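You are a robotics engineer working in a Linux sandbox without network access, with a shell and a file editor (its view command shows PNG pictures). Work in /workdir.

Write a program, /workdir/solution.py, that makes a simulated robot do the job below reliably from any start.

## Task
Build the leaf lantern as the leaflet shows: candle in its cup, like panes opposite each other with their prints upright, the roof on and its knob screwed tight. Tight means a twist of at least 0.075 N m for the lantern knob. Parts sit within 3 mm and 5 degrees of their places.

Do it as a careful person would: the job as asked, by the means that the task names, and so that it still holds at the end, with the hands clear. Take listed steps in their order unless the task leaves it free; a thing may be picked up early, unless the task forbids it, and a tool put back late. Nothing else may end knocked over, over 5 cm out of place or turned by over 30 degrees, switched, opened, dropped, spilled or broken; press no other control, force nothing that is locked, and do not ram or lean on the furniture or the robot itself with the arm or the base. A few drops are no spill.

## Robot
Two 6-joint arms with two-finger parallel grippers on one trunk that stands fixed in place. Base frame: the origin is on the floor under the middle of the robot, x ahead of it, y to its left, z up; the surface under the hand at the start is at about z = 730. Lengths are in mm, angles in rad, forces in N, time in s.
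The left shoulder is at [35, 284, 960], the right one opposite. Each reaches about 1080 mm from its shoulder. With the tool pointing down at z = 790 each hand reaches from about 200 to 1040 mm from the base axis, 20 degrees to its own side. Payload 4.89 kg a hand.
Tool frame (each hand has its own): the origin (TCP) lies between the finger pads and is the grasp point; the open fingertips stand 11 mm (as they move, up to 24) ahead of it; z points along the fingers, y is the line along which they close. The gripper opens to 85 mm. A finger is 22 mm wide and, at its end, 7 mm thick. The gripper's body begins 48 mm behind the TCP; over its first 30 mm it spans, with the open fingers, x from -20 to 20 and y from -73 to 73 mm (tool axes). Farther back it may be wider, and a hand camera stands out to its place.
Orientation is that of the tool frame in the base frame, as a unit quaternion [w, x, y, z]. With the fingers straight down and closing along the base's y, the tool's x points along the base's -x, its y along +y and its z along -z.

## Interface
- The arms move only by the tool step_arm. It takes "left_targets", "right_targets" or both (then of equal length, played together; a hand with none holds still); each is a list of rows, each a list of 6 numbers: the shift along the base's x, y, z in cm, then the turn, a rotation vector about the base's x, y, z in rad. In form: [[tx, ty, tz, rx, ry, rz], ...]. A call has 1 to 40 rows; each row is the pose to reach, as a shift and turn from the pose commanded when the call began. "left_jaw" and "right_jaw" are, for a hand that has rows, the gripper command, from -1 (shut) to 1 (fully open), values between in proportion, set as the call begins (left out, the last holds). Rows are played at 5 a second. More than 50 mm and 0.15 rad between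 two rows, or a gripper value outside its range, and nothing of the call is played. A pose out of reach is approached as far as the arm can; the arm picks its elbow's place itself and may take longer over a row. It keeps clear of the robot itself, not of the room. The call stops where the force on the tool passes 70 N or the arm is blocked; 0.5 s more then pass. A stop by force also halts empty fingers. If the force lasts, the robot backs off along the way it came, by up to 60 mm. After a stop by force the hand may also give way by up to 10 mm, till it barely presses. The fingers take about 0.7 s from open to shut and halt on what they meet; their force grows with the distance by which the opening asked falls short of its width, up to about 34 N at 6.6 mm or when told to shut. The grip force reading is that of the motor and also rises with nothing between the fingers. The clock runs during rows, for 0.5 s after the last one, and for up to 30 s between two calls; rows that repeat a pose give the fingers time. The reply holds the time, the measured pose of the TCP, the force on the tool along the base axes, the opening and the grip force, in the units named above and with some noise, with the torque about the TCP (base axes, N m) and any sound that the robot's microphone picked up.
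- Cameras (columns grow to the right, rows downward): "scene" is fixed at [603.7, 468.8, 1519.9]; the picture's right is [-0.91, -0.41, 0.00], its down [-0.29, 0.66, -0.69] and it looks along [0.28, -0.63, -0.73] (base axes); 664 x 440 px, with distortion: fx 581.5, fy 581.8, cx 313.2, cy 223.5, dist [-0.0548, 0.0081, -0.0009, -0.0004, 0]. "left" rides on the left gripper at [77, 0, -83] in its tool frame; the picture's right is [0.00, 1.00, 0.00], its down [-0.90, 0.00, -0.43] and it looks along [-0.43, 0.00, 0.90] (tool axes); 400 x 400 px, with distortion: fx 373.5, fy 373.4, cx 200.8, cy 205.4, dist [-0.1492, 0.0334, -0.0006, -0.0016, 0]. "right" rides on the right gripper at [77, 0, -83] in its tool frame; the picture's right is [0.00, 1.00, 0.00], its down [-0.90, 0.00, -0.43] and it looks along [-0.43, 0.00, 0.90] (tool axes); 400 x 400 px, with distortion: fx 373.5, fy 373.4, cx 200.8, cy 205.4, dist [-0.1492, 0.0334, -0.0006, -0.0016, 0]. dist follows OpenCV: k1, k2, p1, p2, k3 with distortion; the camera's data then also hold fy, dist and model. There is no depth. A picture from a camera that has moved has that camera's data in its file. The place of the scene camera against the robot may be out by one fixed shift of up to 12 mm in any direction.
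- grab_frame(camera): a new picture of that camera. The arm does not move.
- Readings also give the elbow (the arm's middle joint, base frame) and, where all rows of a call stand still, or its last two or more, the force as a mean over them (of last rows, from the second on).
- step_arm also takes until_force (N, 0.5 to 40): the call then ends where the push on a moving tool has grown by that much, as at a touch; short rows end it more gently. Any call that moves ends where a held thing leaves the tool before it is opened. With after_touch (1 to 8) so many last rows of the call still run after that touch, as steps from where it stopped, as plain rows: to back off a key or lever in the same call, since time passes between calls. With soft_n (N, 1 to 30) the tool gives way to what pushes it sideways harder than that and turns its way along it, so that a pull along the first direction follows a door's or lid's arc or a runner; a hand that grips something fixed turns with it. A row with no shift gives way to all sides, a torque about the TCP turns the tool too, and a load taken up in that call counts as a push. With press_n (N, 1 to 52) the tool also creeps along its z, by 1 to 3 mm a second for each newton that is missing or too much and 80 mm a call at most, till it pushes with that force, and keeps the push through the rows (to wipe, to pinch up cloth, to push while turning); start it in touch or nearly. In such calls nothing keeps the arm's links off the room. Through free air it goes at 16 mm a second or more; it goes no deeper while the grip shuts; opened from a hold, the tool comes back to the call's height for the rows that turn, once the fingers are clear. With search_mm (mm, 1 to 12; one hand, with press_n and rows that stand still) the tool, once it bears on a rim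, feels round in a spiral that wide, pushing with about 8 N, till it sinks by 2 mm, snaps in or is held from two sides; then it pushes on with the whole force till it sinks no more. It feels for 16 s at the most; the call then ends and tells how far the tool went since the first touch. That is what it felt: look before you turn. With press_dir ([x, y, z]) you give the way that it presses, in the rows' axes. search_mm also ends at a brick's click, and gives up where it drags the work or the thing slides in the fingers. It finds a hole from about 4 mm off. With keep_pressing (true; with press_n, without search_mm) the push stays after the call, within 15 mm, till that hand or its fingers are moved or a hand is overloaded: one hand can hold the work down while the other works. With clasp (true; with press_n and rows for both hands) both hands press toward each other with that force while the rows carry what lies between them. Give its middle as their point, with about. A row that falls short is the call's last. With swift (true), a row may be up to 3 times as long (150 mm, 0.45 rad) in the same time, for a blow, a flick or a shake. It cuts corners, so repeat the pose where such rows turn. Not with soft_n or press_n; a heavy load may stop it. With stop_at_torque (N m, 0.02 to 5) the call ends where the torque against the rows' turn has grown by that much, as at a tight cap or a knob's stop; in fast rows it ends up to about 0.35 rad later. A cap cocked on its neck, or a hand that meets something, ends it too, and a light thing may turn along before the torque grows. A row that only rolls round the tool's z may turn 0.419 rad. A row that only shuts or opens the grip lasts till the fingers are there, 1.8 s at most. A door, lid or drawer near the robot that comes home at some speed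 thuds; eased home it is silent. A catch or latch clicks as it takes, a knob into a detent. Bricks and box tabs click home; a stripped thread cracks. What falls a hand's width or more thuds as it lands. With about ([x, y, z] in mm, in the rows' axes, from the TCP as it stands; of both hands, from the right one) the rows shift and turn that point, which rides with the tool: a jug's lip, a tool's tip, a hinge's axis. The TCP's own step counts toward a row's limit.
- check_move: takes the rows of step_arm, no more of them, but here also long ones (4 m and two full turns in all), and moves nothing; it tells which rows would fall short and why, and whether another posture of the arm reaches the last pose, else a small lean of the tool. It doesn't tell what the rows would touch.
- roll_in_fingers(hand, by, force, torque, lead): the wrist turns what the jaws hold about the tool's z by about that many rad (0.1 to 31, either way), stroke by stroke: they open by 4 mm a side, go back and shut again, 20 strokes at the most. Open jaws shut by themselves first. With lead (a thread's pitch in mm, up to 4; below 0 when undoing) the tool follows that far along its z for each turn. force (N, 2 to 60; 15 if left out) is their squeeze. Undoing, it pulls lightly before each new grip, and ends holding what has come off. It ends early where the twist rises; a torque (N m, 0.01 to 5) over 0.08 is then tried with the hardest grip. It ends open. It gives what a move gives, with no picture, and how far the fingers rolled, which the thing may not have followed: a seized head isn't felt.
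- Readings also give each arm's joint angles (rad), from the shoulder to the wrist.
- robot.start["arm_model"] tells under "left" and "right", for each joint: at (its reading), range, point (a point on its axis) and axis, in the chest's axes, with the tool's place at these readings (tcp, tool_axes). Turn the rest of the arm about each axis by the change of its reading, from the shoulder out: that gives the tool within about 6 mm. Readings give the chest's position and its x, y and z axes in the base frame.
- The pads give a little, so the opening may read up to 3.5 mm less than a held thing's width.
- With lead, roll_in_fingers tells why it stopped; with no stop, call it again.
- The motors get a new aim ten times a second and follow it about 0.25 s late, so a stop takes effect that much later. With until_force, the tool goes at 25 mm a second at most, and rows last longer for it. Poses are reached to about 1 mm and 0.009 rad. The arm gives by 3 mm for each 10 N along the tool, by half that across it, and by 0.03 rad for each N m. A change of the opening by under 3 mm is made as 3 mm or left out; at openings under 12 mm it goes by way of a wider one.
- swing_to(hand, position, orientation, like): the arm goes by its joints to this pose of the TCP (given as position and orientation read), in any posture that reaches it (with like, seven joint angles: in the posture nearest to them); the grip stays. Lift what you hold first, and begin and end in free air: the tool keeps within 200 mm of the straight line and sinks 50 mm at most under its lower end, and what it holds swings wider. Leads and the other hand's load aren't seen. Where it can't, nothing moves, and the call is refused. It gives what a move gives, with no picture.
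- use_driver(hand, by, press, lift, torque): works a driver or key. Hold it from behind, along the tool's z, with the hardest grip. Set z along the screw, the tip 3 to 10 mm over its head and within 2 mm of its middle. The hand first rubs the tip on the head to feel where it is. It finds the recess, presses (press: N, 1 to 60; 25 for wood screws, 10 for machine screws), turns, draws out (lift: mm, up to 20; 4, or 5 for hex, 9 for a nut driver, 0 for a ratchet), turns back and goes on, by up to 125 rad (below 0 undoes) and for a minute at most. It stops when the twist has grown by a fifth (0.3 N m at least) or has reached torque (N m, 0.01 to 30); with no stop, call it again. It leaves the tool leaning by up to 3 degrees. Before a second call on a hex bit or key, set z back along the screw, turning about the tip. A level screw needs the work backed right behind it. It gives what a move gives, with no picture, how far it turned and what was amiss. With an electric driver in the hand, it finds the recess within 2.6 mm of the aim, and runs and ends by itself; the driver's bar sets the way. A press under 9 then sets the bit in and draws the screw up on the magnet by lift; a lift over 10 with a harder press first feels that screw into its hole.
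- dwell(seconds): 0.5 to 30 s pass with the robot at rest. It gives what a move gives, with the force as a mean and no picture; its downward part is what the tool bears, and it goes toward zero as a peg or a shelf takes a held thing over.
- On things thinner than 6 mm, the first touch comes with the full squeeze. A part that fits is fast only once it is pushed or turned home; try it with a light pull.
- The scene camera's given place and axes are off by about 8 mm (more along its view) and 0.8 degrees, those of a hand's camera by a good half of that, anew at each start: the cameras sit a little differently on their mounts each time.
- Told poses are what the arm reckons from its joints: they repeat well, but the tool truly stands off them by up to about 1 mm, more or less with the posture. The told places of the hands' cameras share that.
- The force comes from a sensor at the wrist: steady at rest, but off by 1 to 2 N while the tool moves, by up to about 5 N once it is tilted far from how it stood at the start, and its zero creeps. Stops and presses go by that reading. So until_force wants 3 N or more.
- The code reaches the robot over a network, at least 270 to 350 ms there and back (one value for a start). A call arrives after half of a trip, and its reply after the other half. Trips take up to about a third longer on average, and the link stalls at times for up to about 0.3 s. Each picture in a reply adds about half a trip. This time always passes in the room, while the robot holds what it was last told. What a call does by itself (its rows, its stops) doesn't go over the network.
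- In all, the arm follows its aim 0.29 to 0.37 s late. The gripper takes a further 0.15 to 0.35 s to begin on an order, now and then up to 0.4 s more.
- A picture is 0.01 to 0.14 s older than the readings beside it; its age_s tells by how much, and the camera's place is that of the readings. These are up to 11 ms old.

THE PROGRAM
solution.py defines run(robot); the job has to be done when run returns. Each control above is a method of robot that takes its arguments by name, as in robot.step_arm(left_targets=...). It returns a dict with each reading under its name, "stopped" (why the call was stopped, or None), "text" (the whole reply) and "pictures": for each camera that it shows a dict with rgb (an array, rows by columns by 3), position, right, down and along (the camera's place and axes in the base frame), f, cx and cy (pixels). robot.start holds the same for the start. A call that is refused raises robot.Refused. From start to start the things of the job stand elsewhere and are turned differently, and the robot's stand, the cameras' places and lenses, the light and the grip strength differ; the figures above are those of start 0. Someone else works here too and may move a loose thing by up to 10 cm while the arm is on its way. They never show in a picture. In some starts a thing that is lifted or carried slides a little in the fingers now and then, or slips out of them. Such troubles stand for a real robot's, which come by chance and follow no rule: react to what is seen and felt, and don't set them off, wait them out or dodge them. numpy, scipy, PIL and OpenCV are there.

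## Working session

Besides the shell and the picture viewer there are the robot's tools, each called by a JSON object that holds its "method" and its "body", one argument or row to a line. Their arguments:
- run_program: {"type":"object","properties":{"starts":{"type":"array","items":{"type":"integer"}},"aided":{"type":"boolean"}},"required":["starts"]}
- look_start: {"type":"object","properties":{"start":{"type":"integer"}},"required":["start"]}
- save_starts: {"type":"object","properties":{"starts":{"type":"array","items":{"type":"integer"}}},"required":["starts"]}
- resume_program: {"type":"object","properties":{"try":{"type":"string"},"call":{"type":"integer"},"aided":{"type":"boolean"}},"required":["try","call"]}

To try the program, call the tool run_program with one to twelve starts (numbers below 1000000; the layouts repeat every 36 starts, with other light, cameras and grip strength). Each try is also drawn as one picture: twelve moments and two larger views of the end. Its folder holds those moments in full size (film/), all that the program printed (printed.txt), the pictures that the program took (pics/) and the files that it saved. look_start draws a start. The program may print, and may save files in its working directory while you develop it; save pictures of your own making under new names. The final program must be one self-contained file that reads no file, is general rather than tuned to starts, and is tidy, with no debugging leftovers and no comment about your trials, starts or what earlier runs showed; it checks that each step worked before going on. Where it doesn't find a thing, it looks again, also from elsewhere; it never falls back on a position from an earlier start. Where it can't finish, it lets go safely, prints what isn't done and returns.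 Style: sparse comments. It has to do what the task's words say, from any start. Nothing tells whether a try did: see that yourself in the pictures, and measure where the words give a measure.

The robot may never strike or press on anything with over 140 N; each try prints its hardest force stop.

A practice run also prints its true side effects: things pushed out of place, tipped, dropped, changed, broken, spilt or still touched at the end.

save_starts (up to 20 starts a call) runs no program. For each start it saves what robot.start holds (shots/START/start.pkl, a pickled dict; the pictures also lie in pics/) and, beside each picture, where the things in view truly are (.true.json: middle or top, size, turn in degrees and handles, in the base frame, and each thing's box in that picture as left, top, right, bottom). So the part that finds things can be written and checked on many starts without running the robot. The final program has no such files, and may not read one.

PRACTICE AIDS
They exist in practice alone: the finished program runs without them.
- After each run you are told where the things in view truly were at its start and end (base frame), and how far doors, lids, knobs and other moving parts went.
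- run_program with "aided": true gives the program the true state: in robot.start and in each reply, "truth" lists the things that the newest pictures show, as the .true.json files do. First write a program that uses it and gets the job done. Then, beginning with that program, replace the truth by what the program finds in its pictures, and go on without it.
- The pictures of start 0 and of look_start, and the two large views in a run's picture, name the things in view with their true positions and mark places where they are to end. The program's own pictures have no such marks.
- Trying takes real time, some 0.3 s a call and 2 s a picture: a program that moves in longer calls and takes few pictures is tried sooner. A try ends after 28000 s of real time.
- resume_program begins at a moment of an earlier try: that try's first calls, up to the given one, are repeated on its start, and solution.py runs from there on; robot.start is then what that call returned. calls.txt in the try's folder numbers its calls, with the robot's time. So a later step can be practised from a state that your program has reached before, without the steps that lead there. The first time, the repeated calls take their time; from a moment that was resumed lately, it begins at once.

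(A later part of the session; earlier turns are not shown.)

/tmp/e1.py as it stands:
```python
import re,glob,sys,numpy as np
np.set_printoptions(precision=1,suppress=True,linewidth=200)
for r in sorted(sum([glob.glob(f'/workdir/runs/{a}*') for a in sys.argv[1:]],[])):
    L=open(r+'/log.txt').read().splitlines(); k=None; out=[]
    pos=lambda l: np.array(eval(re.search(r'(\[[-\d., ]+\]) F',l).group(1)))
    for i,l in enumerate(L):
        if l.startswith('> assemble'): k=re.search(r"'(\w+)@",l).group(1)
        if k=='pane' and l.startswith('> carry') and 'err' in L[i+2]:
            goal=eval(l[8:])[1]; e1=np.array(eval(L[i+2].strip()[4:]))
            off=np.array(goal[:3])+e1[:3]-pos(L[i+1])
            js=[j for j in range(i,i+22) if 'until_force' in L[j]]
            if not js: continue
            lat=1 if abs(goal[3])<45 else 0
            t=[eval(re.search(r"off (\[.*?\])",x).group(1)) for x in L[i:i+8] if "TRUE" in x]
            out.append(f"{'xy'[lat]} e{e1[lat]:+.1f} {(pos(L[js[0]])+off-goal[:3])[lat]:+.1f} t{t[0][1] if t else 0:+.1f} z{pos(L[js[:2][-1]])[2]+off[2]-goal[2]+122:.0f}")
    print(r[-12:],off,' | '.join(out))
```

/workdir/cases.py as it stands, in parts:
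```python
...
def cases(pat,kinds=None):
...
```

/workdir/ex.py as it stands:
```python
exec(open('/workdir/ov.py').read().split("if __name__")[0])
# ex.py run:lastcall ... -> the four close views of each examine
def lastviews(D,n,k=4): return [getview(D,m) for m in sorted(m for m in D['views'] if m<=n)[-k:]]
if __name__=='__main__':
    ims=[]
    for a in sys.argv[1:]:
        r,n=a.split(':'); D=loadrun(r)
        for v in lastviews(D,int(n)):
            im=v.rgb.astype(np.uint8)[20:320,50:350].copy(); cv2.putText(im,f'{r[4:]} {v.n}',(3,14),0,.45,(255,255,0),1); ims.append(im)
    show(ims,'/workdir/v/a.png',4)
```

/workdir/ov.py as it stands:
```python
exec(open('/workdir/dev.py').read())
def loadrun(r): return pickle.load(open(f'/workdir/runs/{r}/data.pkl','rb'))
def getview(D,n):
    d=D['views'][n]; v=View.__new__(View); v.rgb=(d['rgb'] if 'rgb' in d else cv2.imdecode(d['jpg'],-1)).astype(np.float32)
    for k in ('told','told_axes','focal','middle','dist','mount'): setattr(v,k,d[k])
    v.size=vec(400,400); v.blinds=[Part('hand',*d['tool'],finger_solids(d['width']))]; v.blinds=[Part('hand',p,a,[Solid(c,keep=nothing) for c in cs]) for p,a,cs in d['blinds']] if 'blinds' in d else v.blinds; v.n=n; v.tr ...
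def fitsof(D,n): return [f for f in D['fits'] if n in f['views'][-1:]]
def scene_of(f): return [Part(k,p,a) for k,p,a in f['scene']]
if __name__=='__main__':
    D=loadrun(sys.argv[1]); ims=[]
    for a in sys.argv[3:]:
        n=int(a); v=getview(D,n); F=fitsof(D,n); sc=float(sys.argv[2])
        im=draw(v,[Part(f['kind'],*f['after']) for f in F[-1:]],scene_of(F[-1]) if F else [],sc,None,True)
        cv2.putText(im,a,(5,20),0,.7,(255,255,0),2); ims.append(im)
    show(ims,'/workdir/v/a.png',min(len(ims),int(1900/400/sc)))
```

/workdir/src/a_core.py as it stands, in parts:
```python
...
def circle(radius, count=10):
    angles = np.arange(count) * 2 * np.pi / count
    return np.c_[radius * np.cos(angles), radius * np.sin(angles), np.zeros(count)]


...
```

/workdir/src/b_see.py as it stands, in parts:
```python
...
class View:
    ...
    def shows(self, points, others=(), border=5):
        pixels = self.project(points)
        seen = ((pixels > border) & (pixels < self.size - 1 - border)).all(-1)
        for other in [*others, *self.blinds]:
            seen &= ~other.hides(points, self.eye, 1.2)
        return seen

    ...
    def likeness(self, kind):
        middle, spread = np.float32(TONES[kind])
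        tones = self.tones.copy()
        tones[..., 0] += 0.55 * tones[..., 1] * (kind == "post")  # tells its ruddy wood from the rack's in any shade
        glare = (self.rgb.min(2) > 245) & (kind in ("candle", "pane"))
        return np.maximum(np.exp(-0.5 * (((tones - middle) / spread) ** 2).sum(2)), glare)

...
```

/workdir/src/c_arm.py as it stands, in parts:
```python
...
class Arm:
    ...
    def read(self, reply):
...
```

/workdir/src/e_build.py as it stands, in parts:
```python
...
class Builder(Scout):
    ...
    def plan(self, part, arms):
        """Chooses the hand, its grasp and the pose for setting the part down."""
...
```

View /workdir/runs/027_start44/film.png

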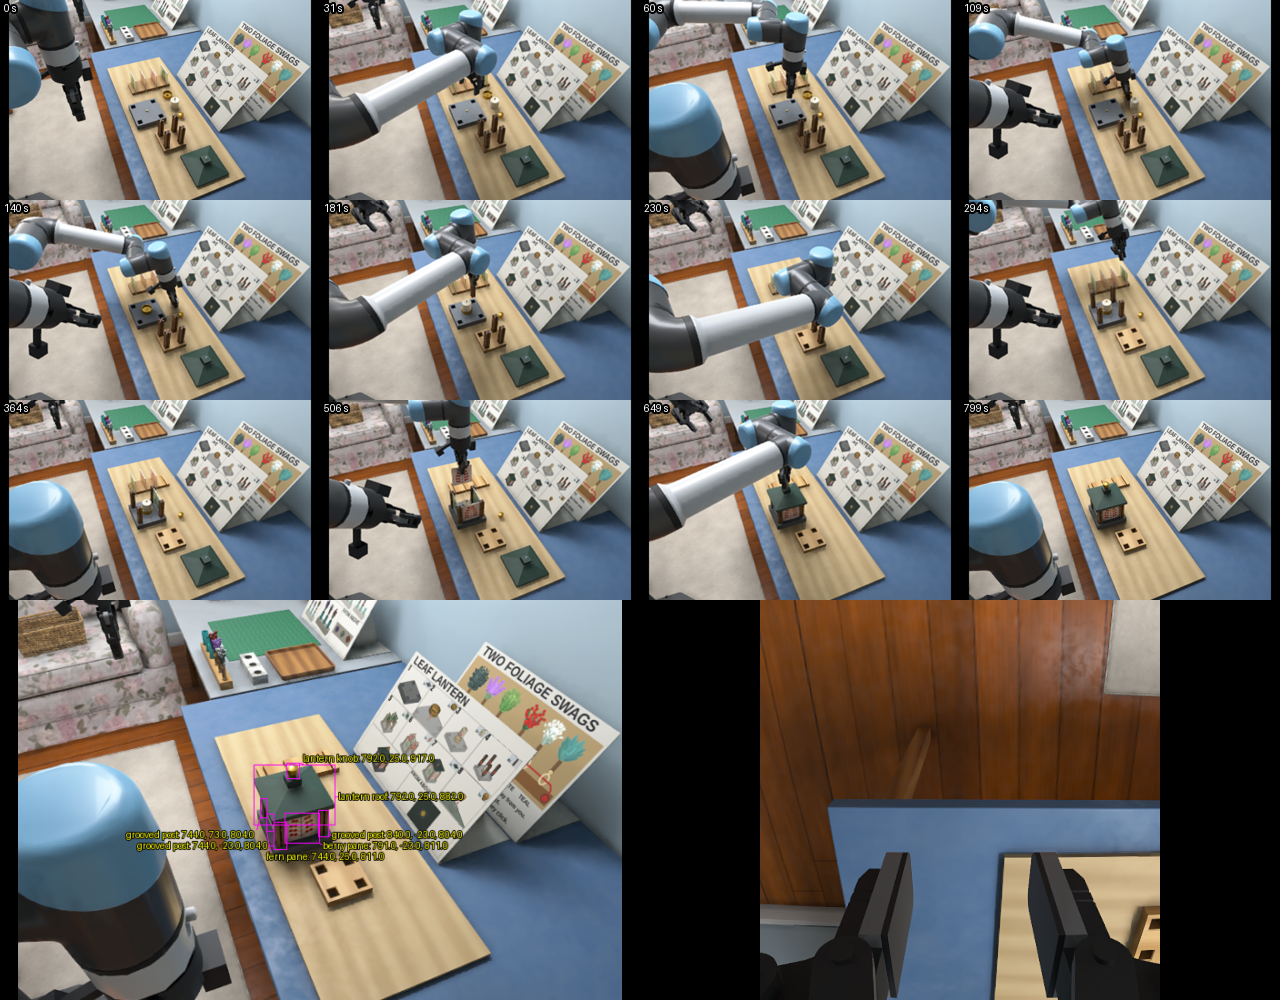

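{"method": "run_program", "body": {
  "starts": [46,47,48,49,50,51,52,53,54,55,56,57]
}}

```text
start 46: the program ran to its end; ended at 738 s after 256 calls; force stops 0; side effects: none; picture: runs/028_start46/film.png
truly, at the start (base frame, mm): lantern cup middle [877.0, 53.0, 751.0], turned -90.0 degrees; battery candle middle [877.0, -25.0, 772.0], turned -90.0 degrees; grooved post middle [752.0, -160.0, 796.0], turned -90.0 degrees; grooved post middle [752.0, -220.0, 796.0], turned -90.0 degrees; grooved post middle [812.0, -160.0, 796.0], turned -90.0 degrees; grooved post middle [812.0, -220.0, 796.0], turned -90.0 degrees; fern pane middle [738.0, 160.0, 785.0], turned -90.0 degrees; fern pane middle [902.0, 160.0, 785.0], turned -90.0 degrees; berry pane middle [790.0, 160.0, 785.0], turned -90.0 degrees; berry pane middle [846.0, 160.0, 785.0], turned -90.0 degrees; lantern roof middle [852.0, -340.0, 772.0], turned -90.0 degrees; lantern knob middle [877.0, -93.0, 755.0], turned -90.0 degrees; slate lantern base middle [742.0, -25.0, 757.0], turned -90.0 degrees; lantern board middle [812.0, -25.0, 744.0], turned -90.0 degrees
truly, at the end (base frame, mm): grooved post middle [790.0, 23.0, 804.0], turned -90.0 degrees; grooved post middle [694.0, -73.0, 804.0], turned -90.0 degrees; grooved post middle [694.0, 23.0, 804.0], turned -89.0 degrees; fern pane middle [694.0, -25.0, 811.0], turned -90.0 degrees; berry pane middle [741.0, 23.0, 811.0], turned 1.0 degrees; lantern roof middle [742.0, -25.0, 882.0], turned -90.0 degrees; lantern knob middle [742.0, -25.0, 917.0], turned -90.0 degrees

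start 47: the program ran to its end; ended at 720 s after 254 calls; force stops 0; side effects: none; picture: runs/028_start47/film.png
truly, at the start (base frame, mm): lantern cup middle [927.0, 153.0, 751.0], turned -90.0 degrees; battery candle middle [927.0, 75.0, 772.0], turned -90.0 degrees; grooved post middle [802.0, -60.0, 796.0], turned -90.0 degrees; grooved post middle [802.0, -120.0, 796.0], turned -90.0 degrees; grooved post middle [862.0, -60.0, 796.0], turned -90.0 degrees; grooved post middle [862.0, -120.0, 796.0], turned -90.0 degrees; fern pane middle [788.0, 260.0, 785.0], turned -90.0 degrees; fern pane middle [952.0, 260.0, 785.0], turned -90.0 degrees; berry pane middle [840.0, 260.0, 785.0], turned -90.0 degrees; berry pane middle [896.0, 260.0, 785.0], turned -90.0 degrees; lantern roof middle [902.0, -240.0, 772.0], turned -90.0 degrees; lantern knob middle [927.0, 7.0, 755.0], turned -90.0 degrees; slate lantern base middle [792.0, 75.0, 757.0], turned -90.0 degrees
truly, at the end (base frame, mm): grooved post middle [840.0, 123.0, 804.0], turned -90.0 degrees; grooved post middle [744.0, 123.0, 804.0], turned -90.0 degrees; grooved post middle [744.0, 27.0, 804.0], turned -89.0 degrees; fern pane middle [744.0, 75.0, 811.0], turned -90.0 degrees; berry pane middle [792.0, 123.0, 811.0], turned 0.0 degrees; lantern roof middle [792.0, 75.0, 882.0], turned -89.0 degrees; lantern knob middle [792.0, 75.0, 917.0], turned -88.0 degrees

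start 48: the program ran to its end; ended at 768 s after 275 calls; force stops 0; side effects: none; picture: runs/028_start48/film.png
truly, at the start (base frame, mm): lantern cup middle [877.0, 103.0, 751.0], turned -90.0 degrees; battery candle middle [877.0, 25.0, 772.0], turned -90.0 degrees; grooved post middle [752.0, -110.0, 796.0], turned -90.0 degrees; grooved post middle [752.0, -170.0, 796.0], turned -90.0 degrees; grooved post middle [812.0, -110.0, 796.0], turned -90.0 degrees; grooved post middle [812.0, -170.0, 796.0], turned -90.0 degrees; fern pane middle [738.0, 210.0, 785.0], turned -90.0 degrees; fern pane middle [902.0, 210.0, 785.0], turned -90.0 degrees; berry pane middle [790.0, 210.0, 785.0], turned -90.0 degrees; berry pane middle [846.0, 210.0, 785.0], turned -90.0 degrees; lantern roof middle [852.0, -290.0, 772.0], turned -90.0 degrees; lantern knob middle [877.0, -43.0, 755.0], turned -90.0 degrees; slate lantern base middle [742.0, 25.0, 757.0], turned -90.0 degrees
truly, at the end (base frame, mm): grooved post middle [790.0, -23.0, 804.0], turned -89.0 degrees; grooved post middle [694.0, -23.0, 804.0], turned -91.0 degrees; grooved post middle [694.0, 73.0, 804.0], turned -90.0 degrees; berry pane middle [742.0, -23.0, 811.0], turned 0.0 degrees; lantern roof middle [742.0, 25.0, 882.0], turned -90.0 degrees; lantern knob middle [742.0, 25.0, 917.0], turned -117.0 degrees; bud posy middle [752.0, 708.0, 806.0], turned -90.0 degrees

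start 49: the program ran to its end; ended at 564 s after 249 calls; force stops 0; side effects: none; picture: runs/028_start49/film.png
truly, at the start (base frame, mm): lantern cup middle [927.0, 103.0, 751.0], turned -90.0 degrees; battery candle middle [927.0, 25.0, 772.0], turned -90.0 degrees; grooved post middle [802.0, -110.0, 796.0], turned -90.0 degrees; grooved post middle [802.0, -170.0, 796.0], turned -90.0 degrees; grooved post middle [862.0, -110.0, 796.0], turned -90.0 degrees; grooved post middle [862.0, -170.0, 796.0], turned -90.0 degrees; fern pane middle [788.0, 210.0, 785.0], turned -90.0 degrees; fern pane middle [952.0, 210.0, 785.0], turned -90.0 degrees; berry pane middle [840.0, 210.0, 785.0], turned -90.0 degrees; berry pane middle [896.0, 210.0, 785.0], turned -90.0 degrees; lantern roof middle [902.0, -290.0, 772.0], turned -90.0 degrees; lantern knob middle [927.0, -43.0, 755.0], turned -90.0 degrees; slate lantern base middle [792.0, 25.0, 757.0], turned -90.0 degrees; lantern board middle [862.0, 25.0, 744.0], turned -90.0 degrees
truly, at the end (base frame, mm): grooved post middle [840.0, 73.0, 804.0], turned -90.0 degrees; grooved post middle [744.0, -23.0, 804.0], turned -90.0 degrees; grooved post middle [744.0, 73.0, 804.0], turned -89.0 degrees; fern pane middle [744.0, 25.0, 811.0], turned -90.0 degrees; berry pane middle [792.0, 73.0, 811.0], turned 0.0 degrees; lantern roof middle [792.0, 26.0, 882.0], turned -90.0 degrees; lantern knob middle [919.0, 11.0, 755.0], turned -63.0 degrees
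Stopped: no hand can get at the knob as it lies. Not done: 1 knob(s) not placed, knob not tight.

start 50: the program ran to its end; ended at 722 s after 254 calls; force stops 0; side effects: none; picture: runs/028_start50/film.png
truly, at the start (base frame, mm): lantern cup middle [877.0, 153.0, 751.0], turned -90.0 degrees; battery candle middle [877.0, 75.0, 772.0], turned -90.0 degrees; grooved post middle [752.0, -60.0, 796.0], turned -90.0 degrees; grooved post middle [752.0, -120.0, 796.0], turned -90.0 degrees; grooved post middle [812.0, -60.0, 796.0], turned -90.0 degrees; grooved post middle [812.0, -120.0, 796.0], turned -90.0 degrees; fern pane middle [738.0, 260.0, 785.0], turned -90.0 degrees; fern pane middle [902.0, 260.0, 785.0], turned -90.0 degrees; berry pane middle [790.0, 260.0, 785.0], turned -90.0 degrees; berry pane middle [846.0, 260.0, 785.0], turned -90.0 degrees; lantern roof middle [852.0, -240.0, 772.0], turned -90.0 degrees; lantern knob middle [877.0, 7.0, 755.0], turned -90.0 degrees; slate lantern base middle [742.0, 75.0, 757.0], turned -90.0 degrees
truly, at the end (base frame, mm): grooved post middle [790.0, 123.0, 804.0], turned -90.0 degrees; grooved post middle [694.0, 123.0, 804.0], turned -90.0 degrees; grooved post middle [694.0, 27.0, 804.0], turned -90.0 degrees; fern pane middle [694.0, 75.0, 811.0], turned -90.0 degrees; berry pane middle [742.0, 123.0, 811.0], turned 0.0 degrees; lantern roof middle [742.0, 75.0, 882.0], turned -89.0 degrees; lantern knob middle [742.0, 75.0, 917.0], turned -86.0 degrees

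start 51: the program ran to its end; ended at 787 s after 284 calls; force stops 0; side effects: none; picture: runs/028_start51/film.png
truly, at the start (base frame, mm): lantern cup middle [877.0, 53.0, 751.0], turned -90.0 degrees; battery candle middle [877.0, -25.0, 772.0], turned -90.0 degrees; grooved post middle [752.0, -160.0, 796.0], turned -90.0 degrees; grooved post middle [752.0, -220.0, 796.0], turned -90.0 degrees; grooved post middle [812.0, -160.0, 796.0], turned -90.0 degrees; grooved post middle [812.0, -220.0, 796.0], turned -90.0 degrees; fern pane middle [738.0, 160.0, 785.0], turned -90.0 degrees; fern pane middle [902.0, 160.0, 785.0], turned -90.0 degrees; berry pane middle [790.0, 160.0, 785.0], turned -90.0 degrees; berry pane middle [846.0, 160.0, 785.0], turned -90.0 degrees; lantern roof middle [852.0, -340.0, 772.0], turned -90.0 degrees; lantern knob middle [877.0, -93.0, 755.0], turned -90.0 degrees; slate lantern base middle [742.0, -25.0, 757.0], turned -90.0 degrees; lantern board middle [812.0, -25.0, 744.0], turned -90.0 degrees
truly, at the end (base frame, mm): grooved post middle [790.0, 23.0, 804.0], turned -90.0 degrees; grooved post middle [694.0, 23.0, 804.0], turned -90.0 degrees; grooved post middle [694.0, -73.0, 804.0], turned -90.0 degrees; fern pane middle [694.0, -25.0, 811.0], turned -90.0 degrees; berry pane middle [742.0, 23.0, 811.0], turned 0.0 degrees; lantern roof middle [742.0, -25.0, 882.0], turned -90.0 degrees; lantern knob middle [742.0, -25.0, 917.0], turned -100.0 degrees; bud posy middle [752.0, 658.0, 806.0], turned -90.0 degrees

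start 52: the program ran to its end; ended at 837 s after 316 calls; force stops 0; side effects: none; picture: runs/028_start52/film.png
truly, at the start (base frame, mm): lantern cup middle [927.0, 153.0, 751.0], turned -90.0 degrees; battery candle middle [927.0, 75.0, 772.0], turned -90.0 degrees; grooved post middle [802.0, -60.0, 796.0], turned -90.0 degrees; grooved post middle [802.0, -120.0, 796.0], turned -90.0 degrees; grooved post middle [862.0, -60.0, 796.0], turned -90.0 degrees; grooved post middle [862.0, -120.0, 796.0], turned -90.0 degrees; fern pane middle [788.0, 260.0, 785.0], turned -90.0 degrees; fern pane middle [952.0, 260.0, 785.0], turned -90.0 degrees; berry pane middle [840.0, 260.0, 785.0], turned -90.0 degrees; berry pane middle [896.0, 260.0, 785.0], turned -90.0 degrees; lantern roof middle [902.0, -240.0, 772.0], turned -90.0 degrees; lantern knob middle [927.0, 7.0, 755.0], turned -90.0 degrees
truly, at the end (base frame, mm): grooved post middle [840.0, 27.0, 804.0], turned -89.0 degrees; grooved post middle [744.0, 27.0, 804.0], turned -90.0 degrees; berry pane middle [792.0, 27.0, 811.0], turned 1.0 degrees; lantern roof middle [792.0, 75.0, 882.0], turned -89.0 degrees; lantern knob middle [792.0, 75.0, 917.0], turned -88.0 degrees

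start 53: the program ran to its end; ended at 745 s after 255 calls; force stops 0; side effects: none; picture: runs/028_start53/film.png
truly, at the start (base frame, mm): lantern cup middle [877.0, 103.0, 751.0], turned -90.0 degrees; battery candle middle [877.0, 25.0, 772.0], turned -90.0 degrees; grooved post middle [752.0, -110.0, 796.0], turned -90.0 degrees; grooved post middle [752.0, -170.0, 796.0], turned -90.0 degrees; grooved post middle [812.0, -110.0, 796.0], turned -90.0 degrees; grooved post middle [812.0, -170.0, 796.0], turned -90.0 degrees; fern pane middle [738.0, 210.0, 785.0], turned -90.0 degrees; fern pane middle [902.0, 210.0, 785.0], turned -90.0 degrees; berry pane middle [790.0, 210.0, 785.0], turned -90.0 degrees; berry pane middle [846.0, 210.0, 785.0], turned -90.0 degrees; lantern roof middle [852.0, -290.0, 772.0], turned -90.0 degrees; lantern knob middle [877.0, -43.0, 755.0], turned -90.0 degrees; slate lantern base middle [742.0, 25.0, 757.0], turned -90.0 degrees; lantern board middle [812.0, 25.0, 744.0], turned -90.0 degrees
truly, at the end (base frame, mm): grooved post middle [790.0, 73.0, 804.0], turned -89.0 degrees; grooved post middle [694.0, 73.0, 804.0], turned -90.0 degrees; grooved post middle [694.0, -23.0, 804.0], turned -89.0 degrees; fern pane middle [694.0, 24.0, 811.0], turned -90.0 degrees; berry pane middle [741.0, 73.0, 811.0], turned 0.0 degrees; lantern roof middle [742.0, 25.0, 882.0], turned -89.0 degrees; lantern knob middle [742.0, 25.0, 917.0], turned -87.0 degrees; bud posy middle [752.0, 708.0, 806.0], turned -90.0 degrees

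start 54: the program ran to its end; ended at 813 s after 292 calls; force stops 0; side effects: none; picture: runs/028_start54/film.png
truly, at the start (base frame, mm): lantern cup middle [927.0, 153.0, 751.0], turned -90.0 degrees; battery candle middle [927.0, 75.0, 772.0], turned -90.0 degrees; grooved post middle [802.0, -60.0, 796.0], turned -90.0 degrees; grooved post middle [802.0, -120.0, 796.0], turned -90.0 degrees; grooved post middle [862.0, -60.0, 796.0], turned -90.0 degrees; grooved post middle [862.0, -120.0, 796.0], turned -90.0 degrees; fern pane middle [788.0, 260.0, 785.0], turned -90.0 degrees; fern pane middle [952.0, 260.0, 785.0], turned -90.0 degrees; berry pane middle [840.0, 260.0, 785.0], turned -90.0 degrees; berry pane middle [896.0, 260.0, 785.0], turned -90.0 degrees; lantern roof middle [902.0, -240.0, 772.0], turned -90.0 degrees; lantern knob middle [927.0, 7.0, 755.0], turned -90.0 degrees; slate lantern base middle [792.0, 75.0, 757.0], turned -90.0 degrees
truly, at the end (base frame, mm): grooved post middle [840.0, 123.0, 804.0], turned -90.0 degrees; grooved post middle [744.0, 27.0, 804.0], turned -90.0 degrees; grooved post middle [744.0, 123.0, 804.0], turned -90.0 degrees; fern pane middle [744.0, 76.0, 811.0], turned -90.0 degrees; berry pane middle [792.0, 123.0, 811.0], turned 0.0 degrees; lantern roof middle [792.0, 75.0, 882.0], turned -89.0 degrees; lantern knob middle [792.0, 75.0, 917.0], turned -89.0 degrees

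start 55: the program ran to its end; ended at 824 s after 335 calls; force stops 0; side effects: none; picture: runs/028_start55/film.png
truly, at the start (base frame, mm): lantern cup middle [877.0, 103.0, 751.0], turned -90.0 degrees; battery candle middle [877.0, 25.0, 772.0], turned -90.0 degrees; grooved post middle [752.0, -110.0, 796.0], turned -90.0 degrees; grooved post middle [752.0, -170.0, 796.0], turned -90.0 degrees; grooved post middle [812.0, -110.0, 796.0], turned -90.0 degrees; grooved post middle [812.0, -170.0, 796.0], turned -90.0 degrees; fern pane middle [738.0, 210.0, 785.0], turned -90.0 degrees; fern pane middle [902.0, 210.0, 785.0], turned -90.0 degrees; berry pane middle [790.0, 210.0, 785.0], turned -90.0 degrees; berry pane middle [846.0, 210.0, 785.0], turned -90.0 degrees; lantern roof middle [852.0, -290.0, 772.0], turned -90.0 degrees; lantern knob middle [877.0, -43.0, 755.0], turned -90.0 degrees; slate lantern base middle [742.0, 25.0, 757.0], turned -90.0 degrees; bud posy middle [752.0, 708.0, 806.0], turned -90.0 degrees
truly, at the end (base frame, mm): grooved post middle [790.0, 73.0, 804.0], turned -91.0 degrees; grooved post middle [790.0, -23.0, 804.0], turned -90.0 degrees; grooved post middle [694.0, 73.0, 804.0], turned -90.0 degrees; grooved post middle [694.0, -23.0, 804.0], turned -90.0 degrees; berry pane middle [742.0, -23.0, 811.0], turned 0.0 degrees; berry pane middle [742.0, 73.0, 811.0], turned 0.0 degrees; lantern roof middle [743.0, 25.0, 882.0], turned -90.0 degrees; lantern knob middle [834.0, 46.0, 755.0], turned -81.0 degrees; bud posy middle [752.0, 708.0, 806.0], turned -90.0 degrees
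Stopped: no hand can get at the knob as it lies. Not done: 1 knob(s) not placed, knob not tight.

start 56: the program ran to its end; ended at 844 s after 306 calls; force stops 0; side effects: none; picture: runs/028_start56/film.png
truly, at the start (base frame, mm): lantern cup middle [927.0, 153.0, 751.0], turned -90.0 degrees; battery candle middle [927.0, 75.0, 772.0], turned -90.0 degrees; grooved post middle [802.0, -60.0, 796.0], turned -90.0 degrees; grooved post middle [802.0, -120.0, 796.0], turned -90.0 degrees; grooved post middle [862.0, -60.0, 796.0], turned -90.0 degrees; grooved post middle [862.0, -120.0, 796.0], turned -90.0 degrees; fern pane middle [788.0, 260.0, 785.0], turned -90.0 degrees; fern pane middle [952.0, 260.0, 785.0], turned -90.0 degrees; berry pane middle [840.0, 260.0, 785.0], turned -90.0 degrees; berry pane middle [896.0, 260.0, 785.0], turned -90.0 degrees; lantern roof middle [902.0, -240.0, 772.0], turned -90.0 degrees; lantern knob middle [927.0, 7.0, 755.0], turned -90.0 degrees; slate lantern base middle [792.0, 75.0, 757.0], turned -90.0 degrees
truly, at the end (base frame, mm): grooved post middle [840.0, 27.0, 804.0], turned -180.0 degrees; grooved post middle [840.0, 123.0, 804.0], turned -89.0 degrees; grooved post middle [744.0, 27.0, 804.0], turned -89.0 degrees; grooved post middle [744.0, 123.0, 804.0], turned -90.0 degrees; fern pane middle [744.0, 75.0, 811.0], turned -90.0 degrees; berry pane middle [791.0, 27.0, 811.0], turned 0.0 degrees; berry pane middle [792.0, 123.0, 811.0], turned 0.0 degrees; lantern roof middle [792.0, 75.0, 882.0], turned -90.0 degrees; lantern knob middle [792.0, 75.0, 917.0], turned -92.0 degrees

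start 57: the program ran to its end; ended at 748 s after 254 calls; force stops 0; side effects: none; picture: runs/028_start57/film.png
truly, at the start (base frame, mm): lantern cup middle [877.0, 103.0, 751.0], turned -90.0 degrees; battery candle middle [877.0, 25.0, 772.0], turned -90.0 degrees; grooved post middle [752.0, -110.0, 796.0], turned -90.0 degrees; grooved post middle [752.0, -170.0, 796.0], turned -90.0 degrees; grooved post middle [812.0, -110.0, 796.0], turned -90.0 degrees; grooved post middle [812.0, -170.0, 796.0], turned -90.0 degrees; fern pane middle [738.0, 210.0, 785.0], turned -90.0 degrees; fern pane middle [902.0, 210.0, 785.0], turned -90.0 degrees; berry pane middle [790.0, 210.0, 785.0], turned -90.0 degrees; berry pane middle [846.0, 210.0, 785.0], turned -90.0 degrees; lantern roof middle [852.0, -290.0, 772.0], turned -90.0 degrees; lantern knob middle [877.0, -43.0, 755.0], turned -90.0 degrees; slate lantern base middle [742.0, 25.0, 757.0], turned -90.0 degrees; lantern board middle [812.0, 25.0, 744.0], turned -90.0 degrees
truly, at the end (base frame, mm): grooved post middle [790.0, -23.0, 804.0], turned -90.0 degrees; grooved post middle [790.0, 73.0, 804.0], turned -90.0 degrees; grooved post middle [694.0, -23.0, 804.0], turned -89.0 degrees; grooved post middle [694.0, 73.0, 804.0], turned -90.0 degrees; fern pane middle [694.0, 25.0, 811.0], turned -90.0 degrees; berry pane middle [742.0, -23.0, 811.0], turned 0.0 degrees; berry pane middle [742.0, 73.0, 811.0], turned 0.0 degrees; lantern roof middle [742.0, 25.0, 882.0], turned -89.0 degrees; lantern knob middle [742.0, 25.0, 917.0], turned -85.0 degrees; bud posy middle [752.0, 708.0, 806.0], turned -90.0 degrees
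```

```bash
cd /workdir; ./st.py 028 | cut -c1-170; python3 /tmp/e1.py 028 | tail -12
```

```text
028_start46 steps 12 ['#256', 't738'] 
028_start47 steps 12 ['#254', 't720'] 
     12:knob hold 0.57 2.82 0.8
028_start48 steps 12 ['#275', 't768'] 
     12:knob #238 < identify knob@[904.0, 36.9, 741.5]
028_start49 steps 12 ['#249', 't564'] ['Stopped: no hand can get at the knob as it lies. Not done: 1 knob(s) not placed, knob not tight.']
     1:cup tries2
     5:post hold 0.89 2.06 0.91
     12:knob #246 < identify knob@[920.1, 12.3, 740.9]lean4
028_start50 steps 12 ['#254', 't722'] 
028_start51 steps 12 ['#284', 't787'] 
     9:pane SLIP #178 t383 l n27  [790.2, 146.9, 877.4] stopped in row 8
     9:pane #195 < identify pane@[791.9, 159.6, 740.8]
028_start52 steps 13 ['#316', 't837'] 
     2:candle hold 0.91 10.86 0.91
     2:candle tries2
     3:post tries6
     10:pane hold 0.92 5.29 0.92
     12:knob hold 0.57 2.26 0.65
     12:knob #279 < identify knob@[792.3, 74.2, 909.5]
028_start53 steps 12 ['#255', 't745'] 
028_start54 steps 13 ['#292', 't812'] 
     12:knob hold 0.61 2.58 0.75
     12:knob #255 < identify knob@[794.3, 76.6, 910.6]
028_start55 steps 12 ['#335', 't824'] ['Stopped: no hand can get at the knob as it lies. Not done: 1 knob(s) not placed, knob not tight.']
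     12:knob #243 < identify None
     12:knob #251 < identify None
     12:knob #260 < identify None
     12:knob #269 < identify None
     12:knob #291 < identify None
     12:knob #299 < identify None
     12:knob #307 < identify None
     12:knob #315 < identify None
     12:knob #332 < identify knob@[832.9, 43.5, 737.9]
028_start56 steps 12 ['#306', 't844'] 
     1:cup #61 < identify cup@[989.9, 141.8, 741.2]
     7:pane SLIP #164 t360 l n23  [940.6, 241.6, 878.1] stopped in row 9
     7:pane #181 < identify pane@[953.4, 261.2, 741.8]lean4
     11:roof hold 0.84 4.12 0.87
     12:knob hold 0.57 3.2 0.72
028_start57 steps 12 ['#254', 't748'] 
     6:post hold 0.73 1.62 0.87
/028_start46 [ 0.  -0.8 -0.5] x e+0.2 +0.1 t+0.0 z-0 | x e+0.1 +0.4 t+0.0 z-0 | y e-0.1 -0.6 t+0.0 z0 | y e-0.2 -0.0 t+0.0 z0
/028_start47 [-0.9  0.3 -1.5] x e-0.4 -0.5 t+0.0 z0 | x e-0.6 -0.5 t+0.0 z0 | y e-0.1 -0.1 t+0.0 z0 | y e+0.7 +0.8 t+0.0 z0
/028_start48 [ 0.6  1.3 -0.4] x e+0.1 -0.2 t+0.0 z0 | x e-0.6 -1.0 t+0.0 z-0 | y e-0.2 -0.2 t+0.0 z0 | y e-0.3 +0.3 t+0.0 z0
/028_start49 [ 0.8 -0.3  0.6] x e-0.2 +0.2 t+0.0 z-0 | x e-0.2 +0.5 t+0.0 z0 | y e+0.1 -0.1 t+0.0 z0 | y e-0.5 +0.3 t+0.0 z0
/028_start50 [-0.9 -1.   0.1] x e-0.7 +0.2 t+0.0 z0 | x e-0.6 +0.1 t+0.0 z0 | y e-0.5 -0.3 t+0.0 z0 | y e-1.0 -0.8 t+0.0 z0
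/028_start51 [-0.5  0.2  0.1] x e-0.3 -0.5 t+0.0 z-0 | x e-0.6 -0.7 t+0.0 z-0 | y e-0.1 -0.1 t+0.0 z-0 | y e+0.4 +0.7 t+0.0 z0
/028_start52 [-0.8 -0.4 -0.9] x e-0.2 -0.0 t+0.0 z-0 | x e+0.1 -0.3 t+0.0 z0 | y e-0.3 -0.0 t+0.0 z0 | y e-0.1 -0.2 t+0.0 z6
/028_start53 [ 0.7 -1.6 -3.2] x e-0.8 -0.3 t+0.0 z0 | x e-0.3 -0.4 t+0.0 z0 | y e+0.0 -0.3 t+0.0 z-0 | y e-0.0 -0.2 t+0.0 z-0
/028_start54 [ 0.5  1.  -0. ] x e-0.4 +0.2 t+0.0 z0 | x e-0.9 -0.3 t+0.0 z0 | y e+0.2 -0.0 t+0.0 z0 | y e+0.6 +0.5 t+0.0 z0
/028_start55 [-0.7 -0.  -0. ] x e-0.3 -0.1 t+0.0 z-0 | x e-0.1 -0.7 t+0.0 z0 | y e+0.5 +0.5 t+0.0 z-0 | y e+0.1 +0.3 t+0.0 z-0
/028_start56 [0.6 0.2 0.1] x e+0.2 +0.5 t+0.0 z0 | x e-0.1 -0.2 t+0.0 z-0 | y e-0.5 -0.2 t+0.0 z-0 | y e+0.3 +0.1 t+0.0 z-0
/028_start57 [ 0.2  0.7 -0.2] x e-0.3 +0.0 t+0.0 z0 | x e+0.5 -0.1 t+0.0 z0 | y e+0.2 -0.1 t+0.0 z0 | y e+0.3 +0.9 t+0.0 z0
```

```bash
cd /workdir && cat > /tmp/k1.py <<'E'
exec(open('/workdir/cases.py').read())
for r,kind,old,new in (('028_start49','knob',(927,-43),(919,11)),('028_start55','knob',(877,-43),(834,46)),('028_start48','knob',(877,-43),(904,37)),('028_start56','cup',(927,153),(990,142))):
    D=loadrun(r); L=open(f'runs/{r}/log.txt').read().splitlines(); steps=[]
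    for i,l in enumerate(L):
        if l.startswith('> assemble'): steps.append((int(next(m for m in L[i:] if m.startswith('  #')).split()[0][1:]), l[13:17]))
    out=''
    for n in sorted(D['views']):
        if n<25: continue
        v=getview(D,n); s=''
        for tag,p in (('o',old),('N',new)):
            pts=np.r_[p,741+18]+circle(4)
            if v.shows(pts).all() and v.plan(v.likeness(kind).astype(np.float32),pts).mean()>0.4: s+=tag
        if s: out+=f' {n}{s}'
    print(r,steps); print(out[:900])
E
python3 /tmp/k1.py
```

```text
028_start49 [(39, 'cup@'), (59, 'cand'), (74, 'post'), (90, 'post'), (105, 'post'), (120, 'post'), (135, 'pane'), (154, 'pane'), (172, 'pane'), (190, 'pane'), (208, 'roof'), (224, 'knob')]
 28o 31o 33o 36o 48o 52o 58o 60o 64o 67o 70o 72o 73o 82o 83o 86o 88o 89o 98o 101o 103o 104o 128o 133o 134o 139o 145o 146o 150o 152o 153o 164o 171o 182o 189o 199o 200o 207o 225o 233N 238N 247N
028_start55 [(39, 'cup@'), (55, 'cand'), (70, 'post'), (86, 'post'), (101, 'post'), (116, 'post'), (131, 'pane'), (150, 'pane'), (168, 'pane'), (186, 'pane'), (204, 'roof'), (220, 'knob')]
 28o 31o 33o 36o 48o 54o 56o 63o 68o 69o 78o 79o 84o 85o 94o 99o 100o 117o 123o 124o 129o 130o 141o 142o 146o 148o 149o 160o 167o 178o 185o 195o 196o 203o 221o 261N 264N 266N 270N 292N 312N 316N 320N 325N 333N
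028_start48 [(39, 'cup@'), (55, 'cand'), (70, 'post'), (86, 'post'), (101, 'post'), (116, 'post'), (131, 'pane'), (150, 'pane'), (168, 'pane'), (186, 'pane'), (204, 'roof'), (220, 'knob')]
 28o 31o 33o 36o 48o 54o 56o 63o 66o 68o 69o 76o 78o 79o 84o 85o 94o 99o 100o 102o 124o 129o 130o 141o 142o 148o 149o 160o 167o 178o 185o 195o 196o 203o 224N 226N 229N 231N 233N 235N 239N 242N 244N 246N 270o
028_start56 [(39, 'cup@'), (79, 'cand'), (94, 'post'), (110, 'post'), (125, 'post'), (140, 'post'), (155, 'pane'), (202, 'pane'), (220, 'pane'), (238, 'pane'), (256, 'roof'), (272, 'knob')]
 31o 36o 38o 41o 47N 52N 54N 56N 58N 62N 65N 67N 69N
```

```bash
cd /workdir && cat > /tmp/k2.py <<'E'
import glob,re,numpy as np
n=0
for r in sorted(glob.glob('/workdir/runs/0[12]*')):
    try: L=open(r+'/log.txt').read().splitlines()
    except: continue
    A=[i for i,l in enumerate(L) if l.startswith('> assemble')]
    if len(A)>=12: n+=1
    for a,b in zip(A,A[1:]+[len(L)]):
        S=L[a:b]; p=[l for l in S if l.startswith('< pick')]
        if p and p[0].startswith('< pick None'):
            f=[l for l in S if (l.startswith('< identify') or l.startswith('< examine')) and 'None' not in l]
            print(r.split('/')[-1],S[0][13:50],'->',f[0][10:60] if f else None)
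print(n)
E
python3 /tmp/k2.py; grep -n "" runs/028_start55/log.txt | awk -F: '{ $1=""; print }' | awk '/> assemble/{n++} n==12' | grep -v "fit knob v \[.*,.*,.*\]\|    err\|follow\|fit [rcb]\| pic \| t[0-9]* [lr] n" | cut -c1-170 | head -30
```

```text
016_start1 knob@[876.9, -143.4, 740.8]', '.'] -> None
019_start13 candle@[926.5, 27.2, 740.6]', '.'] -> None
023_start2 knob@[876.1, 7.4, 740.6]'] ->  knob@[892.9, -56.2, 740.6]
023_start25 roof@[852.6, -291.2, 740.6]'] ->  roof@[852.8, -290.9, 741.0]
024_start16 candle@[925.7, 75.0, 740.8]'] ->  candle@[990.3, 3.8, 740.7]
025_start13 cup@[926.1, 105.0, 740.4]'] ->  cup@[868.8, 137.7, 740.5]
025_start9 knob@[876.2, 6.5, 739.9]'] ->  knob@[927.0, -5.2, 740.6]
028_start48 knob@[877.3, -41.9, 741.0]'] ->  knob@[904.0, 36.9, 741.5]
028_start49 knob@[927.4, -42.7, 741.0]'] ->  knob@[920.1, 12.3, 740.9]lean4
028_start55 knob@[875.3, -42.2, 740.9]'] ->  knob@[832.9, 43.5, 737.9]
028_start56 cup@[928.0, 153.0, 741.4]'] ->  cup@[989.9, 141.8, 741.2]
51
 > assemble ['knob@[875.3, -42.2, 740.9]']
 > pick ['knob@[875.3, -42.2, 740.9]']
 > plan ['knob@[875.3, -42.2, 740.9]', ['right', 'left']]
 < plan ['right', [875.33, -42.22, 769.49, 135.0, 0.0], [[0.0, 0.0, 28.63], [[0.71, -0.71, -0.0], [-0.71, -0.71, 0.0], [-0.0, 0.0, -1.0]]], 0.0, [741.14, 24.95, 937.49, 1
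 > plan ['knob@[876.1, -42.8, 740.9]', ['right']]
 < plan ['right', [876.07, -42.79, 769.49, 17.81, 0.0], [[0.0, 0.0, 28.63], [[-0.97, -0.26, 0.0], [-0.26, 0.97, 0.0], [-0.0, 0.0, -1.0]]], -0.0, [741.14, 24.95, 937.49, 1
 < pick None
 > find_again ['knob@[876.1, -42.8, 740.9]', ['knob@[875.3, -42.2, 740.9]', 'knob@[741.1, 25.0, 908.9]']]
 > identify ['knob', ['.', '.', '.', '.'], [1015.0, -60.0, 776.0], ['knob@[875.3, -42.2, 740.9]', 'knob@[741.1, 25.0, 908.9]'], ['roof@[741.1, 25.0, 850.9]', 'cup@[741.1,
 < identify None
 > identify ['knob', ['.', '.', '.', '.'], [1066.0, -111.0, 854.0], ['knob@[875.3, -42.2, 740.9]', 'knob@[741.1, 25.0, 908.9]'], ['roof@[741.1, 25.0, 850.9]', 'cup@[741.1
 < identify None
 > identify ['knob', ['.', '.', '.', '.'], [907.0, 180.0, 740.0], ['knob@[875.3, -42.2, 740.9]', 'knob@[741.1, 25.0, 908.9]'], ['roof@[741.1, 25.0, 850.9]', 'cup@[741.1, 
 < identify None
 > identify ['knob', ['.', '.', '.', '.'], [876.07, -42.79, 755.86], ['knob@[875.3, -42.2, 740.9]', 'knob@[741.1, 25.0, 908.9]'], ['roof@[741.1, 25.0, 850.9]', 'cup@[741.
 < identify None
 > identify ['knob', ['.', '.', '.', '.'], [733.0, -33.0, 914.0], ['knob@[875.3, -42.2, 740.9]', 'knob@[741.1, 25.0, 908.9]'], ['roof@[741.1, 25.0, 850.9]', 'cup@[741.1, 
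 < identify None
 > identify ['knob', ['.', '.', '.', '.'], [1015.0, -60.0, 776.0], ['knob@[875.3, -42.2, 740.9]', 'knob@[741.1, 25.0, 908.9]'], ['roof@[741.1, 25.0, 850.9]', 'cup@[741.1,
 < identify None
 > identify ['knob', ['.', '.', '.', '.'], [1060.0, -111.0, 860.0], ['knob@[875.3, -42.2, 740.9]', 'knob@[741.1, 25.0, 908.9]'], ['roof@[741.1, 25.0, 850.9]', 'cup@[741.1
 < identify None
 > identify ['knob', ['.', '.', '.', '.'], [876.07, -42.79, 755.86], ['knob@[875.3, -42.2, 740.9]', 'knob@[741.1, 25.0, 908.9]'], ['roof@[741.1, 25.0, 850.9]', 'cup@[741.
 < identify None
 > identify ['knob', ['.', '.', '.', '.'], [838.0, 45.0, 758.0], ['knob@[875.3, -42.2, 740.9]', 'knob@[741.1, 25.0, 908.9]'], ['roof@[741.1, 25.0, 850.9]', 'cup@[741.1, 2
 < identify knob@[832.9, 43.5, 737.9]
 < find_again None
 > pick ['knob@[832.9, 43.5, 737.9]']
 > plan ['knob@[832.9, 43.5, 737.9]', ['right', 'left']]
 MEM 384 cpu 108
```

```bash
cd /workdir && python3 ex.py 028_start55:229 028_start55:245 028_start55:333 028_start49:247
```

```text
(no output)
```

View /workdir/v/a.png

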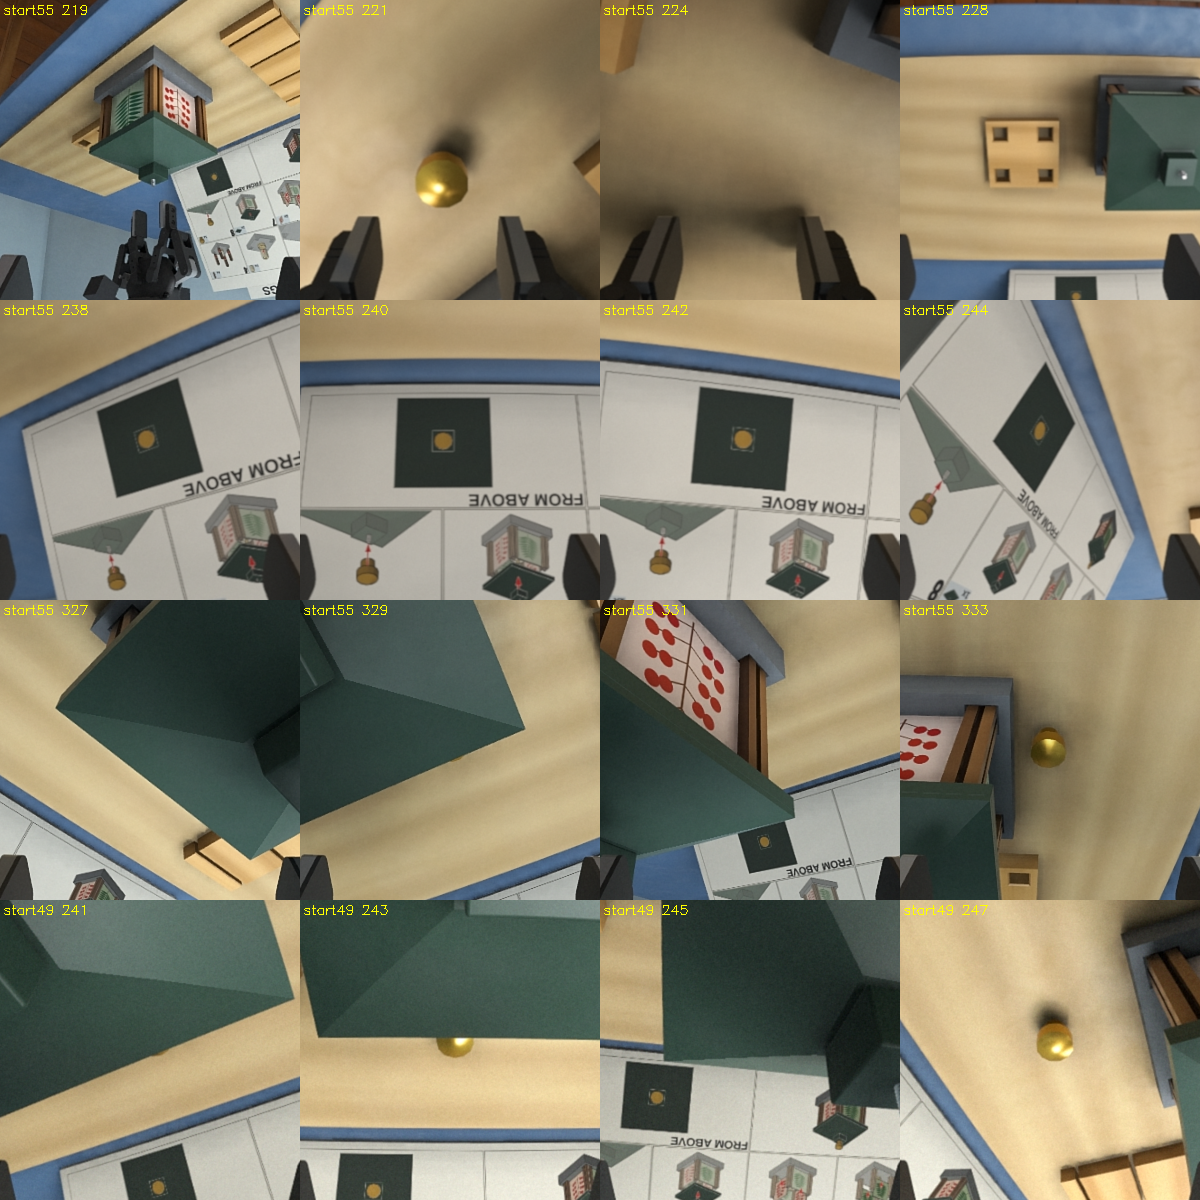

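```bash
cd /workdir && cat /tmp/p3.py | head -40; cat dev.py | head -20; nproc
```

```text
exec(open('/tmp/p1.py').read().split("if __name__")[0])
from multiprocessing import Pool
def job(a):
    name,lean,seed=a; rng=np.random.default_rng(seed)
    while 1:
        bx,by=rng.choice([742,792]),rng.choice([-75,25,75]); b,K,names=setup(bx,by)
        for n in names[:names.index(name)]: s=b.seat(K[n]); K[n].pos,K[n].axes=s.pos,s.axes
        p=K[name]; p.axes=rot_z(rng.uniform(0,360))@rot_y(lean); p.pos=vec(bx+rng.uniform(-60,210),by+rng.uniform(-220,130),0)
        T=b.terrain(p); pts=p.world(np.concatenate([p.corners,lattice([0],[0],np.arange(0,p.corners[:,2].max(),5))])); p.pos[2]+=T.lack(pts,0)
        if p.world(p.corners)[:,2].min()>760 or T.under(p.middle,0)<p.world(p.corners)[:,2].min()-1: continue
        break
    t=time.time(); m=(p.middle-b.base.pos).round(); h=round(heading(p.axes[:,2])); r=''
    for k in range(5):
        try: pl=b.plan(p,b.arms)
        except Trouble: r+='NONE grasps %d'%len(b.grasps(p,b.arms,T)); break
        r+=f"{pl.arm.name[0]}{'D' if pl.final else 'R'} g{pl.grasp[3:].round()} p{pl.place[3:].round()}"+('' if pl.final else str((pl.place[:2]-b.base.pos[:2]).round()))+' '
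        if pl.final: break
        p.pos,p.axes=held_at(pl.place,pl.hold)
    print(name,lean,bx,by,m,h,r.replace('.','').replace('  ',' '),round(time.time()-t,1),flush=True)
J=[(n,l,s) for n,l,N in eval(sys.argv[1]) for s in range(N)]
with Pool(2) as P: P.map(job,J,1)
import pickle,sys,glob,time
for f in sorted(glob.glob('/workdir/src/[a-y]_*.py')): exec(compile(open(f).read(),f,'exec'))
from geo import show
np.set_printoptions(precision=2,suppress=True,linewidth=200)
S=[1,2,3,4,8,9,11,13,16,21,27,33]
def data(s): return pickle.load(open(f'/workdir/runs/012_start{s}/data.pkl','rb'))
MA=rot_y(-25.5)@rot_z(90)
def mk(p,mount):
    v=View(p['pic'],mount,np.zeros(3))
    ax=v.told_axes@MA.T; v.tool=Part('hand',v.told-ax@vec(77,0,-83),ax,finger_solids(p['width'])); v.blinds=[v.tool]
    return v
def draw(v,parts,scene=(),sc=2,crop=None,found=False):
    im=cv2.resize(v.rgb.astype(np.uint8),None,fx=sc,fy=sc,interpolation=cv2.INTER_CUBIC)
    allp=[]
    for p in parts:
        pts,f,n,w=v.trace(p,scene,2.5); px=v.project(p.world(pts)); allp.append(px)
        for a,b,ww in zip(px,f,w):
            c=(255,0,0) if ww>0.3 else (0,0,255)
            cv2.circle(im,tuple((((a+.5)*sc-.5)*16).round().astype(int)),int(16*.7),c,-1,cv2.LINE_AA,4)
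            if found and ww>0.05: cv2.circle(im,tuple((((b+.5)*sc-.5)*16).round().astype(int)),int(16*.6),(0,255,0),-1,cv2.LINE_AA,4)
2
```

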